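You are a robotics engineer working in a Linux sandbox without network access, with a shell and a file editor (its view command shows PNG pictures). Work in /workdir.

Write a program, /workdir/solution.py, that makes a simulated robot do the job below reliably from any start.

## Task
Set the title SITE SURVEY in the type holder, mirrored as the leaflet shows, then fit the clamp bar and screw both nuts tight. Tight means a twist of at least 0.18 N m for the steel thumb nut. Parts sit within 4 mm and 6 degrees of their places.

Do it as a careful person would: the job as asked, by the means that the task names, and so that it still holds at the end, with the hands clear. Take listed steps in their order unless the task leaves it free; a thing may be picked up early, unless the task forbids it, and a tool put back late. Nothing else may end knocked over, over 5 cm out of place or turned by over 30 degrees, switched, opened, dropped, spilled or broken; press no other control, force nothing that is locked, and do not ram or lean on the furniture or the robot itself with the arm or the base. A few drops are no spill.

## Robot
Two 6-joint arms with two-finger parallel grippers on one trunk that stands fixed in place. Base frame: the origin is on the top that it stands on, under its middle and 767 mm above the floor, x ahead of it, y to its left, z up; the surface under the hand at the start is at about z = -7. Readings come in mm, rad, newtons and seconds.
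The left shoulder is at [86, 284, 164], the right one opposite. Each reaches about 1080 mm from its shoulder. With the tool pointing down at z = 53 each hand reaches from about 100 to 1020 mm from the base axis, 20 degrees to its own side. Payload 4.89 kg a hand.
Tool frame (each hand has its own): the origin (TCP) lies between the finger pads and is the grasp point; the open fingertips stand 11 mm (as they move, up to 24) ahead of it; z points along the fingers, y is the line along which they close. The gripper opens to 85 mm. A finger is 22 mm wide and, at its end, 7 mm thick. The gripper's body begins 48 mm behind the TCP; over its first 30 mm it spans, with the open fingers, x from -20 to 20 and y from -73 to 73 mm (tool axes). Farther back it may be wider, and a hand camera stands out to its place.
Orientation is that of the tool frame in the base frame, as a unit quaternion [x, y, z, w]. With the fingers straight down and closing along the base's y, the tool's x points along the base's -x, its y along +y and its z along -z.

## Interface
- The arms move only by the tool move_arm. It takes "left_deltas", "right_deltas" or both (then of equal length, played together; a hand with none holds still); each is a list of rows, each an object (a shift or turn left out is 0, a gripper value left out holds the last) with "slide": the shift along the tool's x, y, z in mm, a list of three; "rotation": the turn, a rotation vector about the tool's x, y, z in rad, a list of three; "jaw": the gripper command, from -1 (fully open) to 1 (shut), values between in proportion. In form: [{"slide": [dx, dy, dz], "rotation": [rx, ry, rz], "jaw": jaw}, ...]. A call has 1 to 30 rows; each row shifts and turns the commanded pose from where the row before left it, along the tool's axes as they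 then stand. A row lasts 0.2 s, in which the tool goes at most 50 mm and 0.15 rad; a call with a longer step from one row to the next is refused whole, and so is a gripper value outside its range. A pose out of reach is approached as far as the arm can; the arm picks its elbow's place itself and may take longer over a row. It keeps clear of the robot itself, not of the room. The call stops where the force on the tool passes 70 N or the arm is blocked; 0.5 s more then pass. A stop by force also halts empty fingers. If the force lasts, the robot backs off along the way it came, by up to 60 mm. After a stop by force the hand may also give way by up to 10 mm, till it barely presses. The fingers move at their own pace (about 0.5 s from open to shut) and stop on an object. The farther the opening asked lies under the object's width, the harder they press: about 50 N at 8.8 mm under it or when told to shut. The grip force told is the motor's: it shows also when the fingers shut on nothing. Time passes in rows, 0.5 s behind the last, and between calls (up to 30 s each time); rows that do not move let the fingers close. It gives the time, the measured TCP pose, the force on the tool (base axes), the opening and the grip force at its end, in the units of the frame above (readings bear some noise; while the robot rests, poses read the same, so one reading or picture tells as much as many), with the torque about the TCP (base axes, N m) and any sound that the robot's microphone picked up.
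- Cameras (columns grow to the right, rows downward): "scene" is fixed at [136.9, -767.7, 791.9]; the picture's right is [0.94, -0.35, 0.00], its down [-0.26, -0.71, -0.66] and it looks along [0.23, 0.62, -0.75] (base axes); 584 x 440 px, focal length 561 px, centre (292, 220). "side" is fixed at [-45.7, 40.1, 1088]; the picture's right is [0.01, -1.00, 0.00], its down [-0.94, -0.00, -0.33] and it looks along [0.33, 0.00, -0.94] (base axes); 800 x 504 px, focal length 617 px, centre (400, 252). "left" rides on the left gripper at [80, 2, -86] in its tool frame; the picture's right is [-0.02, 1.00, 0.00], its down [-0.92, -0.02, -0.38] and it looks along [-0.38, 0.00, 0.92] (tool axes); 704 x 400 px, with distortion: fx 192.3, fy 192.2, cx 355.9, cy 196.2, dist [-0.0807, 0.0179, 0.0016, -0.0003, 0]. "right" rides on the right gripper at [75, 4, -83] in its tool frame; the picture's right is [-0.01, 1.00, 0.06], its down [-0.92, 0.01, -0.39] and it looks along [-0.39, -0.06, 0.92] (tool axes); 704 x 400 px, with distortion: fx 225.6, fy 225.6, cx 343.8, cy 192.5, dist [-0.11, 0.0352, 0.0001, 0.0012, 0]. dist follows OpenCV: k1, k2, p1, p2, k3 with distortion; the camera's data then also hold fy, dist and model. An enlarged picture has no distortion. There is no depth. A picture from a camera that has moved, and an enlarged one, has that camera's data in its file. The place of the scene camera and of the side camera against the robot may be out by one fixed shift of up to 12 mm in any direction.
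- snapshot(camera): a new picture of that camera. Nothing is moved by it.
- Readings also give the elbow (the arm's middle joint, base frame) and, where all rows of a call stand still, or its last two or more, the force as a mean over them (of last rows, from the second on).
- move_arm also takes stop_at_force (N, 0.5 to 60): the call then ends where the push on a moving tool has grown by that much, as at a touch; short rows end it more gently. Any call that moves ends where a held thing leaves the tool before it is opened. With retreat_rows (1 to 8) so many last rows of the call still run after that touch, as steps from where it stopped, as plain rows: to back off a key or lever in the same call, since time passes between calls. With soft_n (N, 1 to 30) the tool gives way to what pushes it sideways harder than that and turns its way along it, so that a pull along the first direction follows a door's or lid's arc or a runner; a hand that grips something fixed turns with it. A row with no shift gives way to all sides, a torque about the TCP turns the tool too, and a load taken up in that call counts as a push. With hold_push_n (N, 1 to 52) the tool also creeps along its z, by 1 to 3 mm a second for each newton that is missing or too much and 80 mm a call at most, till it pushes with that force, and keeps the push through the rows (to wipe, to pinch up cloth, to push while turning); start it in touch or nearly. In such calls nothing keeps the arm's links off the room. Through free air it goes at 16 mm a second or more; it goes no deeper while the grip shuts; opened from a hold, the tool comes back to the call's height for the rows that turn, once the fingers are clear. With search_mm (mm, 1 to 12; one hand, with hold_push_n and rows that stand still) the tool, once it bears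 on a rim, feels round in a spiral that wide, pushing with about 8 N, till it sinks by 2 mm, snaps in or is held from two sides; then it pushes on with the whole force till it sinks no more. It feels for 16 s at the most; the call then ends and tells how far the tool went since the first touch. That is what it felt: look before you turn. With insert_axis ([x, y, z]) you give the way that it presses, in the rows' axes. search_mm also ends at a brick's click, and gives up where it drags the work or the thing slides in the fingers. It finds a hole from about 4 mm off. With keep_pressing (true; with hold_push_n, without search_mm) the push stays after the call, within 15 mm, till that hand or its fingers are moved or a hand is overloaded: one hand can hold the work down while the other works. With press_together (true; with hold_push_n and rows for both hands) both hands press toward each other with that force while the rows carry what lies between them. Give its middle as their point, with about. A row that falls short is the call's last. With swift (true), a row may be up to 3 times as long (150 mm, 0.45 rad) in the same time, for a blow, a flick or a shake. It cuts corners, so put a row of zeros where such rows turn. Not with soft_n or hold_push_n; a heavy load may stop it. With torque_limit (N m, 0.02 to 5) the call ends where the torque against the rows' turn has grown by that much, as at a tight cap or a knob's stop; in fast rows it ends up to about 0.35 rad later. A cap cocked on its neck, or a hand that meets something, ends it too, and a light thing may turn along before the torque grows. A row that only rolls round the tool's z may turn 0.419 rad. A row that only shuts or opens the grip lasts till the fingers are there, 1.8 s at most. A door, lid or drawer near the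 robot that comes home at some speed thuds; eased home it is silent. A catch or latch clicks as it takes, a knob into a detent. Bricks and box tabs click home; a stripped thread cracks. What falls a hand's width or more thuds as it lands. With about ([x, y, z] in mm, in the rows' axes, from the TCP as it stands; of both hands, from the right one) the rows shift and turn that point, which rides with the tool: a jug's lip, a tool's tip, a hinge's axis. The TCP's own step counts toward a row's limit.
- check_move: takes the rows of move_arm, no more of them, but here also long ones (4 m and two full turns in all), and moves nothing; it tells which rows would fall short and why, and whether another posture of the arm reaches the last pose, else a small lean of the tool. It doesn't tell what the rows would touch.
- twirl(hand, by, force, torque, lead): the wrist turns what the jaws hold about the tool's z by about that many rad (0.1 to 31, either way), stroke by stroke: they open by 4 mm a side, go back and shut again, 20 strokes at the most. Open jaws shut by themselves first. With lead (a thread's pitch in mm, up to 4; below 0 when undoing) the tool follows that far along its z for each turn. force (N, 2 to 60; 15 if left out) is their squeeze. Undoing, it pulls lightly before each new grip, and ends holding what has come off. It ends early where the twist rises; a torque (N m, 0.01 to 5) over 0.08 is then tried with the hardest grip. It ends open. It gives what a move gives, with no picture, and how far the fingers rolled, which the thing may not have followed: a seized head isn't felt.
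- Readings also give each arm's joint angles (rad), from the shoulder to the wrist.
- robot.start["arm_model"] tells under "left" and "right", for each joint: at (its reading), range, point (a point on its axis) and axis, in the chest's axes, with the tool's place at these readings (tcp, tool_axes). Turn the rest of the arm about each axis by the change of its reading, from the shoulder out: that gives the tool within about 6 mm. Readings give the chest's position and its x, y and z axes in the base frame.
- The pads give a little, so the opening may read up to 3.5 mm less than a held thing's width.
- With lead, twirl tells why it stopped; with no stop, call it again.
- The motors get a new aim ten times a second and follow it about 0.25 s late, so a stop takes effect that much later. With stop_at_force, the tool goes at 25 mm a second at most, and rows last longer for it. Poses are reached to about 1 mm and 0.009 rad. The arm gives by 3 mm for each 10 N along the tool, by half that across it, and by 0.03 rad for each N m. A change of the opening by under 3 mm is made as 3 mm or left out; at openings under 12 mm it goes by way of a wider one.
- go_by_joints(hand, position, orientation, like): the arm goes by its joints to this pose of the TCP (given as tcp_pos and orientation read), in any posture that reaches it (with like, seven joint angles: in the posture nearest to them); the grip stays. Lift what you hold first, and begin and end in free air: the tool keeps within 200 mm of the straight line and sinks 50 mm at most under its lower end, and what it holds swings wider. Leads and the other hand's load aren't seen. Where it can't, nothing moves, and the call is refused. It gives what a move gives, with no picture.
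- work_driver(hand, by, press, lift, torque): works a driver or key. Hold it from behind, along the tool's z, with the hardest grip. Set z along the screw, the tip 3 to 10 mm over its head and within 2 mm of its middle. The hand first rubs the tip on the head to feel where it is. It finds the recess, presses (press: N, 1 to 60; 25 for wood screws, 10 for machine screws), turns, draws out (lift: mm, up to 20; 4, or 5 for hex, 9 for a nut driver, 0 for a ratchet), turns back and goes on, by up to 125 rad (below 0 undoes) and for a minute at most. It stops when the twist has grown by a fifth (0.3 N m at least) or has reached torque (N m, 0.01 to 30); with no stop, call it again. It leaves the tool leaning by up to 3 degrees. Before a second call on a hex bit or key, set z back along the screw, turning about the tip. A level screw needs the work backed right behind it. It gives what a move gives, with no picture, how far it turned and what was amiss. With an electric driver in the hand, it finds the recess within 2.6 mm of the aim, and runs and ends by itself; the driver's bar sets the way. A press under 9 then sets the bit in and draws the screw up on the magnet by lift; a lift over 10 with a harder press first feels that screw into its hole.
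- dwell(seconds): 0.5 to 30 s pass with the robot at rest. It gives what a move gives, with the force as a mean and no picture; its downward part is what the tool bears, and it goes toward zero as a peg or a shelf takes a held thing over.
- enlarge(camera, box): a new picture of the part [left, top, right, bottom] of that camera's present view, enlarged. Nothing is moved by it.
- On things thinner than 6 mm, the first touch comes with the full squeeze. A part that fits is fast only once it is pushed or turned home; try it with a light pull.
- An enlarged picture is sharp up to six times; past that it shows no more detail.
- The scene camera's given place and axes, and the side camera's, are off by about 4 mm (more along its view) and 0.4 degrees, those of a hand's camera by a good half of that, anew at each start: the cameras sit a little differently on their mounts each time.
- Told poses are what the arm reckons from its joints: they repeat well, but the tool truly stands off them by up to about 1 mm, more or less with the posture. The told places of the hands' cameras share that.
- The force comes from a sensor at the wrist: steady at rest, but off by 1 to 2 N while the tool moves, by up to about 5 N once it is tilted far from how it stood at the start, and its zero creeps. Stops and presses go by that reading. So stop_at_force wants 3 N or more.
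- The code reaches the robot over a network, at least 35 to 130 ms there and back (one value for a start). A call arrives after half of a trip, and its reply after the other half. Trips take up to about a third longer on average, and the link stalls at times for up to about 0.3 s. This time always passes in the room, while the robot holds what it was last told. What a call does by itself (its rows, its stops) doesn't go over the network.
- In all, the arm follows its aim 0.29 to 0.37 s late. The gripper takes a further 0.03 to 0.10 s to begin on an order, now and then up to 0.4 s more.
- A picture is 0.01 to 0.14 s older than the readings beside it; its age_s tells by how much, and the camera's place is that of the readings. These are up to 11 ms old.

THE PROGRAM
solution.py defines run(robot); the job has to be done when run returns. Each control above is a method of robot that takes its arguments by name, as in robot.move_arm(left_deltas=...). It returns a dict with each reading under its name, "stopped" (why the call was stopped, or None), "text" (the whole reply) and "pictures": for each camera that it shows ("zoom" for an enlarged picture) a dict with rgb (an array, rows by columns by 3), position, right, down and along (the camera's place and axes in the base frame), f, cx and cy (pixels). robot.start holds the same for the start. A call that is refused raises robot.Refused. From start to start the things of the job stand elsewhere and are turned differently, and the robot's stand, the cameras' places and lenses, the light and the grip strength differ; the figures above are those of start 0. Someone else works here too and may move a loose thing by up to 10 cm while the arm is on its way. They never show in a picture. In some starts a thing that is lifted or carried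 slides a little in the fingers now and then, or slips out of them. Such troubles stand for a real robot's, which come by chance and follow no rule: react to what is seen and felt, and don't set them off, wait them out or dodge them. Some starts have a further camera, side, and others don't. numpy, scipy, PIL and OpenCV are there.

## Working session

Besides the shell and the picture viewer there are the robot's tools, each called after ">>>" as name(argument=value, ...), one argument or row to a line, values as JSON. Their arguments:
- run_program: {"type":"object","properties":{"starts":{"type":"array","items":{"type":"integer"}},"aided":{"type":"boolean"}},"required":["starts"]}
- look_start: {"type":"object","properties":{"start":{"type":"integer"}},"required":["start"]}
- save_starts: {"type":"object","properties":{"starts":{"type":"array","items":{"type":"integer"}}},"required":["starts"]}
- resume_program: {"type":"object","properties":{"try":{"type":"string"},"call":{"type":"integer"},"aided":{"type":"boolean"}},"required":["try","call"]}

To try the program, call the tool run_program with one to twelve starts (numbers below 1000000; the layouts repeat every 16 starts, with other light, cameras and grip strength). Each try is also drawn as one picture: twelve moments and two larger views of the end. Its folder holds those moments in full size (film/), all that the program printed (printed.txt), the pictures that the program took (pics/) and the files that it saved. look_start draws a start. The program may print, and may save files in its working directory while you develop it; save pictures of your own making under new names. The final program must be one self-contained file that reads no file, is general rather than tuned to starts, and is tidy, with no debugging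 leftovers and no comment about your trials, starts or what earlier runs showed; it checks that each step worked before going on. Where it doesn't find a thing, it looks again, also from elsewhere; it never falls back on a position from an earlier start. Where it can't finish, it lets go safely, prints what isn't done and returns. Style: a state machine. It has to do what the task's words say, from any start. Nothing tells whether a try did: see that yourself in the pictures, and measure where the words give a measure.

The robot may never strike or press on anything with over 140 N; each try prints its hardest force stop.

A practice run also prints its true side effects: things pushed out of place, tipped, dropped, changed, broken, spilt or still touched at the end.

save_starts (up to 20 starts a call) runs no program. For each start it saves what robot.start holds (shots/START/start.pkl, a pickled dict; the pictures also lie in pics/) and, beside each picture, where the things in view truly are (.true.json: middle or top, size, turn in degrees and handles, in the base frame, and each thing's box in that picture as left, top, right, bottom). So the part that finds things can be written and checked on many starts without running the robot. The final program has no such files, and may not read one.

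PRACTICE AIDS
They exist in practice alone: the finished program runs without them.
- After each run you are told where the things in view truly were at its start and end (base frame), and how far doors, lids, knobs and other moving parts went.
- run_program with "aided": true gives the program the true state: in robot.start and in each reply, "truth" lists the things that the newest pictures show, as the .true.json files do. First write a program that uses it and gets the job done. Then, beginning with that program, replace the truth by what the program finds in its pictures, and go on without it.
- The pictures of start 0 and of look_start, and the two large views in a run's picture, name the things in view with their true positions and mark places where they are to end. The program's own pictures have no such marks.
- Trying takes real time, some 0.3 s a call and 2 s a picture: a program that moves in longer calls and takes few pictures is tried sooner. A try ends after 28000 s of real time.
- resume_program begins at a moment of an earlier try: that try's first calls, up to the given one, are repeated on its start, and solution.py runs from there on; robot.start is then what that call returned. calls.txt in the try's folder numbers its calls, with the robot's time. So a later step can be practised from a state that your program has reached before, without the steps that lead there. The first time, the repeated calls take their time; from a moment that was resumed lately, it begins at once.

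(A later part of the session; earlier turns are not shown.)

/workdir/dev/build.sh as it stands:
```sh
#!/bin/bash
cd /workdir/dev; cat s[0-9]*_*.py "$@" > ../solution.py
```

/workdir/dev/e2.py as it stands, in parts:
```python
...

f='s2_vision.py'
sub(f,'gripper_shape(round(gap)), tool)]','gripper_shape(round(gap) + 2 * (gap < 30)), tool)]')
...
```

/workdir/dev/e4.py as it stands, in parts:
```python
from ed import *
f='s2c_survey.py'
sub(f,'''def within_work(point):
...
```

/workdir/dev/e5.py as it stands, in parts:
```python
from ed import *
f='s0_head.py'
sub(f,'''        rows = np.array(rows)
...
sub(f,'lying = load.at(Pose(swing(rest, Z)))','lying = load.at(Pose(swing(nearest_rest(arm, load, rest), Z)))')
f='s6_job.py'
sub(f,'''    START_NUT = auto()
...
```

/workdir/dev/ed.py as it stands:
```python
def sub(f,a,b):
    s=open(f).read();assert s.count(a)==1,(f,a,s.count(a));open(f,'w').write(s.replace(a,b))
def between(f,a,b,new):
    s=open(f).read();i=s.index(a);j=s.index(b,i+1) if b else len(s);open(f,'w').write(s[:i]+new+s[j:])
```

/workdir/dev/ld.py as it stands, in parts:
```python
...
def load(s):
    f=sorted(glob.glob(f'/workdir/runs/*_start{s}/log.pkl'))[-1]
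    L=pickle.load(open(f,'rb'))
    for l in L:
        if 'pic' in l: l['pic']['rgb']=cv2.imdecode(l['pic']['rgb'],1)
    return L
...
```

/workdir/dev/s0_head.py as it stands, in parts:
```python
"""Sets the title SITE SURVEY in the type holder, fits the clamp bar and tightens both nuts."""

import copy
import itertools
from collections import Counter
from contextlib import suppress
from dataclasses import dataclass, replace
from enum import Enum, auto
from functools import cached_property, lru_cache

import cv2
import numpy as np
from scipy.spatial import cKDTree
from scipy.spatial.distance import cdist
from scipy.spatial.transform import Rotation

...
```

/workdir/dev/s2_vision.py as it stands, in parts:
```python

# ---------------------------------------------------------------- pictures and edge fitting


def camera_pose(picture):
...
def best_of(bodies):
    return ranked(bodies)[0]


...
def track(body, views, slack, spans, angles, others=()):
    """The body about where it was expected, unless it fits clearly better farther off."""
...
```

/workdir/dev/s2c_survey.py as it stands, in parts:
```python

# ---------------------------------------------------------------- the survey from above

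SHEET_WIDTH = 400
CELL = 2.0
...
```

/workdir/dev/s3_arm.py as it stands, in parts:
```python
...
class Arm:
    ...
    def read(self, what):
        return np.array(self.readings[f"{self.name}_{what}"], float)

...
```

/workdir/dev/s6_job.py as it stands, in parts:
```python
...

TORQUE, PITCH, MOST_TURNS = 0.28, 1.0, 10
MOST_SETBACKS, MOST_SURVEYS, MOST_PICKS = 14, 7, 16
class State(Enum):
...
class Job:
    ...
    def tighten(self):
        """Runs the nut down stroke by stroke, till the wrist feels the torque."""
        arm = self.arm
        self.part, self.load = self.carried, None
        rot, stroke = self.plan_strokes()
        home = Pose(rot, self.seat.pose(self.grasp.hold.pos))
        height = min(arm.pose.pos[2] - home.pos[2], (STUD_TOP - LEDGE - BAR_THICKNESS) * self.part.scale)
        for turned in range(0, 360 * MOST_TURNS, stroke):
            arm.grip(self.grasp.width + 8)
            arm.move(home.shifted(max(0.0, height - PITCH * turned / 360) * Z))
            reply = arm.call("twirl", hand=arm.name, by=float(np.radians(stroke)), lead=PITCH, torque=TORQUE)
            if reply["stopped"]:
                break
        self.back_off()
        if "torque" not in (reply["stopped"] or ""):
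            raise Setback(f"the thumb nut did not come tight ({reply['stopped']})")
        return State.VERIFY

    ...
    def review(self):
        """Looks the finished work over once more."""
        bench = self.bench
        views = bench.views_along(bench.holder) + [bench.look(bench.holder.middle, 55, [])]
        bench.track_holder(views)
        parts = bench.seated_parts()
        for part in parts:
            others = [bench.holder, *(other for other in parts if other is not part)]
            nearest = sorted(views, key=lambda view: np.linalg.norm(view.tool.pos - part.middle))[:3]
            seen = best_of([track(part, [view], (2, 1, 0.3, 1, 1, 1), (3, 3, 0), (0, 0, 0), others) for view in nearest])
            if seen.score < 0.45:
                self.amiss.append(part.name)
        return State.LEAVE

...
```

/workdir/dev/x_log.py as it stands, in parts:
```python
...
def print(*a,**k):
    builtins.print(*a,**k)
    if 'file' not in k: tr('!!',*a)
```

```bash
cd /workdir; python3 - <<'E'
import pickle,glob
fs=sorted([f for f in glob.glob('runs/022_start210/v/*.pkl') if 'fit' not in f],key=lambda f:int(f.split('/')[-1][:-4]))
for f in fs[-7:]:
    d=pickle.load(open(f,'rb'))
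    for t in d['truth'] or []:
        if 'nut' in str(t.get('name','')) or 'holder' in str(t.get('name','')): print(f[-8:],{k:v for k,v in t.items() if k not in('box','boxes')})
E
grep -h "twirl.*stopped" runs/02[02]*/trace.txt | cut -c1-150
```

```text
/166.pkl {'name': 'type holder', 'centre': [367.0, -102.0, 7.0], 'size': [243.0, 61.0, 27.0], 'yaw': 176.0, 'tilt': 0, 'foot_top_z': [-6.0, 21.0]}
/166.pkl {'name': 'steel thumb nut', 'centre': [262.0, -80.0, 20.0], 'size': [23.0, 23.0, 10.0], 'yaw': -167.0, 'tilt': 0, 'foot_top_z': [15.0, 25.0]}
/166.pkl {'name': 'steel thumb nut', 'centre': [474.0, -95.0, 20.0], 'size': [23.0, 23.0, 10.0], 'yaw': -20.0, 'tilt': 0, 'foot_top_z': [15.0, 25.0]}
/167.pkl {'name': 'type holder', 'centre': [367.0, -102.0, 7.0], 'size': [243.0, 61.0, 27.0], 'yaw': 176.0, 'tilt': 0, 'foot_top_z': [-6.0, 21.0]}
/167.pkl {'name': 'steel thumb nut', 'centre': [262.0, -80.0, 20.0], 'size': [23.0, 23.0, 10.0], 'yaw': -167.0, 'tilt': 0, 'foot_top_z': [15.0, 25.0]}
/167.pkl {'name': 'steel thumb nut', 'centre': [474.0, -95.0, 20.0], 'size': [23.0, 23.0, 10.0], 'yaw': -20.0, 'tilt': 0, 'foot_top_z': [15.0, 25.0]}
/168.pkl {'name': 'type holder', 'centre': [367.0, -102.0, 7.0], 'size': [243.0, 61.0, 27.0], 'yaw': 176.0, 'tilt': 0, 'foot_top_z': [-6.0, 21.0]}
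/168.pkl {'name': 'steel thumb nut', 'centre': [262.0, -80.0, 20.0], 'size': [23.0, 23.0, 10.0], 'yaw': -167.0, 'tilt': 0, 'foot_top_z': [15.0, 25.0]}
/168.pkl {'name': 'steel thumb nut', 'centre': [474.0, -95.0, 20.0], 'size': [23.0, 23.0, 10.0], 'yaw': -20.0, 'tilt': 0, 'foot_top_z': [15.0, 25.0]}
/169.pkl {'name': 'type holder', 'centre': [367.0, -102.0, 7.0], 'size': [243.0, 61.0, 27.0], 'yaw': 176.0, 'tilt': 0, 'foot_top_z': [-6.0, 21.0]}
/169.pkl {'name': 'steel thumb nut', 'centre': [262.0, -80.0, 20.0], 'size': [23.0, 23.0, 10.0], 'yaw': -167.0, 'tilt': 0, 'foot_top_z': [15.0, 25.0]}
/169.pkl {'name': 'steel thumb nut', 'centre': [474.0, -95.0, 20.0], 'size': [23.0, 23.0, 10.0], 'yaw': -20.0, 'tilt': 0, 'foot_top_z': [15.0, 25.0]}
/170.pkl {'name': 'type holder', 'centre': [367.0, -102.0, 7.0], 'size': [243.0, 61.0, 27.0], 'yaw': 176.0, 'tilt': 0, 'foot_top_z': [-6.0, 21.0]}
/170.pkl {'name': 'steel thumb nut', 'centre': [262.0, -80.0, 20.0], 'size': [23.0, 23.0, 10.0], 'yaw': -167.0, 'tilt': 0, 'foot_top_z': [15.0, 25.0]}
/170.pkl {'name': 'steel thumb nut', 'centre': [474.0, -95.0, 20.0], 'size': [23.0, 23.0, 10.0], 'yaw': -20.0, 'tilt': 0, 'foot_top_z': [15.0, 25.0]}
/171.pkl {'name': 'type holder', 'centre': [367.0, -102.0, 7.0], 'size': [243.0, 61.0, 27.0], 'yaw': 176.0, 'tilt': 0, 'foot_top_z': [-6.0, 21.0]}
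/171.pkl {'name': 'steel thumb nut', 'centre': [262.0, -80.0, 20.0], 'size': [23.0, 23.0, 10.0], 'yaw': -167.0, 'tilt': 0, 'foot_top_z': [15.0, 25.0]}
/171.pkl {'name': 'steel thumb nut', 'centre': [474.0, -95.0, 20.0], 'size': [23.0, 23.0, 10.0], 'yaw': -20.0, 'tilt': 0, 'foot_top_z': [15.0, 25.0]}
/172.pkl {'name': 'type holder', 'centre': [367.0, -102.0, 7.0], 'size': [243.0, 61.0, 27.0], 'yaw': 176.0, 'tilt': 0, 'foot_top_z': [-6.0, 21.0]}
/172.pkl {'name': 'steel thumb nut', 'centre': [262.0, -80.0, 20.0], 'size': [23.0, 23.0, 10.0], 'yaw': -167.0, 'tilt': 0, 'foot_top_z': [15.0, 25.0]}
/172.pkl {'name': 'steel thumb nut', 'centre': [474.0, -95.0, 20.0], 'size': [23.0, 23.0, 10.0], 'yaw': -20.0, 'tilt': 0, 'foot_top_z': [15.0, 25.0]}
1127.1   call 736 twirl fingers rolled: 0.332 | strokes: 2 | stopped: the twist at the wrist rose to the torque asked for
1352.4   call 799 twirl fingers rolled: 1.414 | strokes: 3 | stopped: the twist at the wrist rose to the torque asked for
1270.2   call 809 twirl fingers rolled: 0.506 | strokes: 2 | stopped: the twist at the wrist rose to the torque asked for
1302.6   call 829 twirl fingers rolled: 0.0 | strokes: 0 | stopped: the grip shut on nothing
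1453.0   call 968 twirl fingers rolled: 1.379 | strokes: 3 | stopped: the twist at the wrist rose to the torque asked for
1741.4   call 1041 twirl fingers rolled: 1.379 | strokes: 3 | stopped: the twist at the wrist rose to the torque asked for
1148.4   call 703 twirl fingers rolled: 1.326 | strokes: 3 | stopped: the twist at the wrist rose to the torque asked for
1525.8   call 839 twirl fingers rolled: 1.065 | strokes: 3 | stopped: the twist at the wrist rose to the torque asked for
1095.8   call 712 twirl fingers rolled: 1.379 | strokes: 3 | stopped: the twist at the wrist rose to the torque asked for
1378.4   call 802 twirl fingers rolled: 1.379 | strokes: 3 | stopped: the twist at the wrist rose to the torque asked for
 846.1   call 567 twirl fingers rolled: 0.681 | strokes: 2 | stopped: the twist at the wrist rose to the torque asked for
1074.4   call 630 twirl fingers rolled: 0.541 | strokes: 2 | stopped: the twist at the wrist rose to the torque asked for
1819.2   call 1249 twirl fingers rolled: 0.663 | strokes: 2 | stopped: the twist at the wrist rose to the torque asked for
2081.2   call 1317 twirl fingers rolled: 1.065 | strokes: 3 | stopped: the twist at the wrist rose to the torque asked for
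1111.8   call 686 twirl fingers rolled: 0.873 | strokes: 2 | stopped: the twist at the wrist rose to the torque asked for
1385.9   call 762 twirl fingers rolled: 0.663 | strokes: 2 | stopped: the twist at the wrist rose to the torque asked for
1073.2   call 739 twirl fingers rolled: 0.332 | strokes: 2 | stopped: the twist at the wrist rose to the torque asked for
1296.5   call 806 twirl fingers rolled: 0.332 | strokes: 2 | stopped: the twist at the wrist rose to the torque asked for
1068.7   call 649 twirl fingers rolled: 1.344 | strokes: 3 | stopped: the twist at the wrist rose to the torque asked for
1333.7   call 723 twirl fingers rolled: 1.431 | strokes: 3 | stopped: the twist at the wrist rose to the torque asked for
 934.5   call 659 twirl fingers rolled: 1.379 | strokes: 3 | stopped: the twist at the wrist rose to the torque asked for
1141.4   call 716 twirl fingers rolled: 1.396 | strokes: 3 | stopped: the twist at the wrist rose to the torque asked for
1117.6   call 778 twirl fingers rolled: 0.663 | strokes: 2 | stopped: the twist at the wrist rose to the torque asked for
1381.8   call 870 twirl fingers rolled: 0.663 | strokes: 2 | stopped: the twist at the wrist rose to the torque asked for
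1352.9   call 914 twirl fingers rolled: 0.419 | strokes: 2 | stopped: the twist at the wrist rose to the torque asked for
1665.2   call 1014 twirl fingers rolled: 0.314 | strokes: 2 | stopped: the twist at the wrist rose to the torque asked for
 976.9   call 633 twirl fingers rolled: 0.244 | strokes: 2 | stopped: the twist at the wrist rose to the torque asked for
1234.9   call 721 twirl fingers rolled: 0.314 | strokes: 2 | stopped: the twist at the wrist rose to the torque asked for
1513.3   call 1130 twirl fingers rolled: 0.0 | strokes: 2 | stopped: the twist at the wrist rose to the torque asked for
1782.0   call 1221 twirl fingers rolled: 1.379 | strokes: 3 | stopped: the twist at the wrist rose to the torque asked for
```

```bash
cd /workdir; cat > solution.py <<'E'
import numpy as np
from scipy.spatial.transform import Rotation as R
def run(robot):
    s=robot.start
    h='left' if s['left_tcp_pos'][2]<s['right_tcp_pos'][2] else 'right'
    def mv(rows,**k):
        r=robot.move_arm(**{h+'_deltas':rows},**k)
        return r[h+'_ft_torque'][2]
    z=[mv([{}]*3) for _ in range(5)]
    mv([{'jaw':1},{},{},{}])
    t=[mv([{'rotation':[0,0,-0.015]}]) for i in range(14)]
    print('zero',np.mean(z),'undoing',t,np.mean(t))
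    mv([{'jaw':0},{},{},{}])
E
```

```text
(no output)
```

>>> resume_program(
  try="022_start210",
  call=723,
)

```text
start 210: the program ran to its end; ended at 1358 s after 21 calls; force stops 0; side effects: the hand isn't clear of th bar; picture: runs/024_start210/film.png
truly, at the start (base frame, mm): type holder middle [369.0, -101.0, 7.0], turned 176.0 degrees; brass letter s middle [307.0, 337.0, 11.0], turned -84.0 degrees; brass letter i middle [481.0, -230.0, 11.0], turned -85.0 degrees; brass letter t middle [459.0, 241.0, 5.0], turned -43.0 degrees; brass letter e middle [290.0, 129.0, 11.0], turned 107.0 degrees; brass space middle [393.0, -200.0, 9.0], turned 51.0 degrees; brass letter s middle [472.0, 183.0, 5.0], turned -20.0 degrees; brass letter u middle [198.0, 89.0, 2.0], turned -129.0 degrees; brass letter r middle [188.0, -256.0, 5.0], turned -143.0 degrees; brass letter v middle [163.0, 154.0, 5.0], turned -121.0 degrees; brass letter e middle [345.0, -247.0, 11.0], turned -30.0 degrees; brass letter y middle [326.0, 198.0, 11.0], turned 79.0 degrees; clamp bar middle [346.0, -420.0, 8.0], turned 120.0 degrees; steel thumb nut middle [290.0, -215.0, 5.0], turned -40.0 degrees; steel thumb nut middle [464.0, -295.0, 5.0], turned 108.0 degrees; pencil middle [611.0, 375.0, 67.0], turned -22.0 degrees
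truly, at the end (base frame, mm): type holder middle [367.0, -102.0, 7.0], turned 176.0 degrees; brass letter s middle [296.0, -104.0, 15.0], turned 176.0 degrees; brass letter i middle [307.0, -105.0, 15.0], turned -4.0 degrees; brass letter t middle [319.0, -106.0, 15.0], turned 176.0 degrees; brass letter e middle [332.0, -107.0, 15.0], turned 176.0 degrees; brass space middle [344.0, -108.0, 14.0], turned -4.0 degrees; brass letter s middle [356.0, -109.0, 15.0], turned 176.0 degrees; brass letter u middle [370.0, -110.0, 15.0], turned 176.0 degrees; brass letter r middle [385.0, -111.0, 15.0], turned 176.0 degrees; brass letter v middle [402.0, -112.0, 15.0], turned 176.0 degrees; brass letter e middle [417.0, -113.0, 15.0], turned 176.0 degrees; brass letter y middle [432.0, -114.0, 15.0], turned 176.0 degrees; clamp bar middle [369.0, -88.0, 16.0], turned 176.0 degrees; steel thumb nut middle [262.0, -80.0, 20.0], turned -167.0 degrees; steel thumb nut middle [474.0, -95.0, 20.0], turned -12.0 degrees; brass letter l middle [446.0, -229.0, 12.0], turned -95.0 degrees
zero -0.012 undoing [-0.15, -0.25, -0.25, -0.28, -0.28, -0.31, -0.33, -0.29, -0.3, -0.28, -0.28, -0.28, -0.3, -0.28] -0.27571428571428575
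```

```bash
cd /workdir; cd dev; ./build.sh; cat > lint.py <<'E'
import ast,re,collections
src=open('/workdir/solution.py').read();t=ast.parse(src)
for i,l in enumerate(src.split('\n'),1):
    if len(l)>120: print('long',i,len(l))
    if l!=l.rstrip(): print('trail',i)
words=collections.Counter(re.findall(r'[A-Za-z_]\w*',src))
uses=collections.Counter()
for n in ast.walk(t):
    if isinstance(n,ast.Name) and isinstance(n.ctx,ast.Load): uses[n.id]+=1
    if isinstance(n,ast.Attribute) and isinstance(n.ctx,ast.Load): uses[n.attr]+=1
for n in ast.walk(t):
    if isinstance(n,(ast.FunctionDef,ast.ClassDef)) and not uses[n.name] and not n.name.startswith('__'): print('unused def',n.name)
    if isinstance(n,(ast.Import,ast.ImportFrom)):
        for a in n.names:
            if not uses[a.asname or a.name]: print('unused import',a.name)
    if isinstance(n,ast.Attribute) and isinstance(n.ctx,ast.Store) and not uses[n.attr]: print('unused attr',n.attr)
    if isinstance(n,ast.FunctionDef):
        loads={m.id for m in ast.walk(n) if isinstance(m,ast.Name) and isinstance(m.ctx,ast.Load)}
        for m in ast.walk(n):
            if isinstance(m,ast.Name) and isinstance(m.ctx,ast.Store) and m.id not in loads and m.id!='_': print('unused local',n.name,m.id)
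        for a in n.args.args:
            if a.arg not in loads and a.arg!='self': print('unused arg',n.name,a.arg)
for n in t.body:
    if isinstance(n,ast.Assign):
        for m in ast.walk(n):
            if isinstance(m,ast.Name) and isinstance(m.ctx,ast.Store) and not uses[m.id]: print('unused const',m.id)
print(len(src.split('\n')),'lines')
E
python3 lint.py; grep -n -B3 "^# -----" ../solution.py | cut -c1-60
```

```text
long 2090 121
unused local __init__ layer
unused local __init__ layer
unused def prepare
unused def choose
unused def set_piece
unused def fit_bar
unused def place_nut
unused def start_nut
unused def tighten
unused def verify
unused def recover
unused def recheck
unused def review
unused def give_up
2111 lines
14-from scipy.spatial.distance import cdist
15-from scipy.spatial.transform import Rotation
16-
17:# -------------------------------------------------------
--
229-        return self.world(self.shape.points)
230-
231-
232:# ------------------------------------------------------
--
267-    return Body("pads", Shape([Prism(outline, *layer) fo
268-
269-
270:# ------------------------------------------------------
--
363-        marks += [(ring + place[:2], z + place[2], facin
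364-    return Shape(prisms, 2.5, marks)
365-
366:# ------------------------------------------------------
--
592-    return views[0].tool.inverse() @ told.pose @ seen.po
593-
594-
595:# ------------------------------------------------------
--
723-                  (3, 3, 3, 4, 4, 4, 0 if piece.name in 
724-    return rated(levelled(max(pieces, key=lambda piece: 
725-
726:# ------------------------------------------------------
--
914-    return np.vstack([sheet, np.unique(np.round(np.resha
915-
916-
917:# ------------------------------------------------------
--
1111-                self.mount, self.mount_score = mount, s
1112-
1113-
1114:# -----------------------------------------------------
--
1284-    return max(found)
1285-
1286-
1287:# -----------------------------------------------------
--
1689-        return tool
1690-
1691-
1692:# -----------------------------------------------------
```

```bash
cd /workdir/dev; cat > e6.py <<'E'
from ed import *
sub('s0_head.py','"""Sets the title SITE SURVEY in the type holder, fits the clamp bar and tightens both nuts."""',
'''"""Sets the title SITE SURVEY in the type holder, fits the clamp bar and tightens both nuts.

The hands' cameras map the desk, and each part is located by fitting a model of its edges to
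close views. The state machine, Job, then fills the seats on the holder one after the other:

    PREPARE -> SURVEY -> CHOOSE -> PICK -> SET_PIECE ------------------------> VERIFY -> CHOOSE
                                        -> FIT_BAR --------------------------> VERIFY
                                        -> PLACE_NUT -> START_NUT -> TIGHTEN -> VERIFY
                                        -> PUT_DOWN -> RECHECK -> CHOOSE   (to take a part anew)
    a setback in any of these -> RECOVER -> RECHECK -> CHOOSE
    all seats filled -> REVIEW -> LEAVE
    too many setbacks -> GIVE_UP -> LEAVE

Lengths are in mm and angles in degrees, but for what goes to the robot.
"""''')
sub('s2_vision.py','\n# ---------------------------------------------------------------- pictures','\n\n# ---------------------------------------------------------------- pictures')
sub('s2c_survey.py','\n# ---------------------------------------------------------------- the survey','\n\n# ---------------------------------------------------------------- the survey')
sub('s6_job.py','''            seen = best_of([track(part, [view], (2, 1, 0.3, 1, 1, 1), (3, 3, 0), (0, 0, 0), others) for view in nearest])
            if seen.score < 0.45:''','''            seen = [track(part, [view], (2, 1, 0.3, 1, 1, 1), (3, 3, 0), (0, 0, 0), others) for view in nearest]
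            if best_of(seen).score < 0.45:''')
sub('s6_job.py','TORQUE, PITCH, MOST_TURNS = 0.28, 1.0, 10','TORQUE, SLIPPERY_TORQUE, PITCH, MOST_TURNS = 0.28, 0.22, 1.0, 10')
sub('s6_job.py','''        """Runs the nut down stroke by stroke, till the wrist feels the torque."""
        arm = self.arm
''','''        """Runs the nut down stroke by stroke, till the wrist feels the torque; a second go asks for less."""
        arm, torque = self.arm, TORQUE if self.tally[State.TIGHTEN] == 1 else SLIPPERY_TORQUE
''')
sub('s6_job.py','lead=PITCH, torque=TORQUE)','lead=PITCH, torque=torque)')
E
python3 e6.py && ./build.sh && python3 lint.py | grep -v "unused def" ; ./build.sh x_log.py; python3 -c "import ast;ast.parse(open('/workdir/solution.py').read())"; df -h /workdir | tail -1; du -sh /workdir/runs
```

```text
unused local __init__ layer
unused local __init__ layer
2127 lines
/dev/vda        252G  9.2G   72G  12% /
7.0G	/workdir/runs
```

```bash
cd /workdir/dev; cat > e7.py <<'E'
from ed import *
sub('s6_job.py','till the wrist feels the torque; a second go asks for less."""','till the wrist feels the torque; a third go asks for less."""')
sub('s6_job.py','self.tally[State.TIGHTEN] == 1 else','self.tally[State.TIGHTEN] < 3 else')
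sub('s6_job.py','if "torque" not in (reply','if "rose to the torque" not in (reply')
E
python3 e7.py; ./build.sh x_log.py
```

```text
(no output)
```

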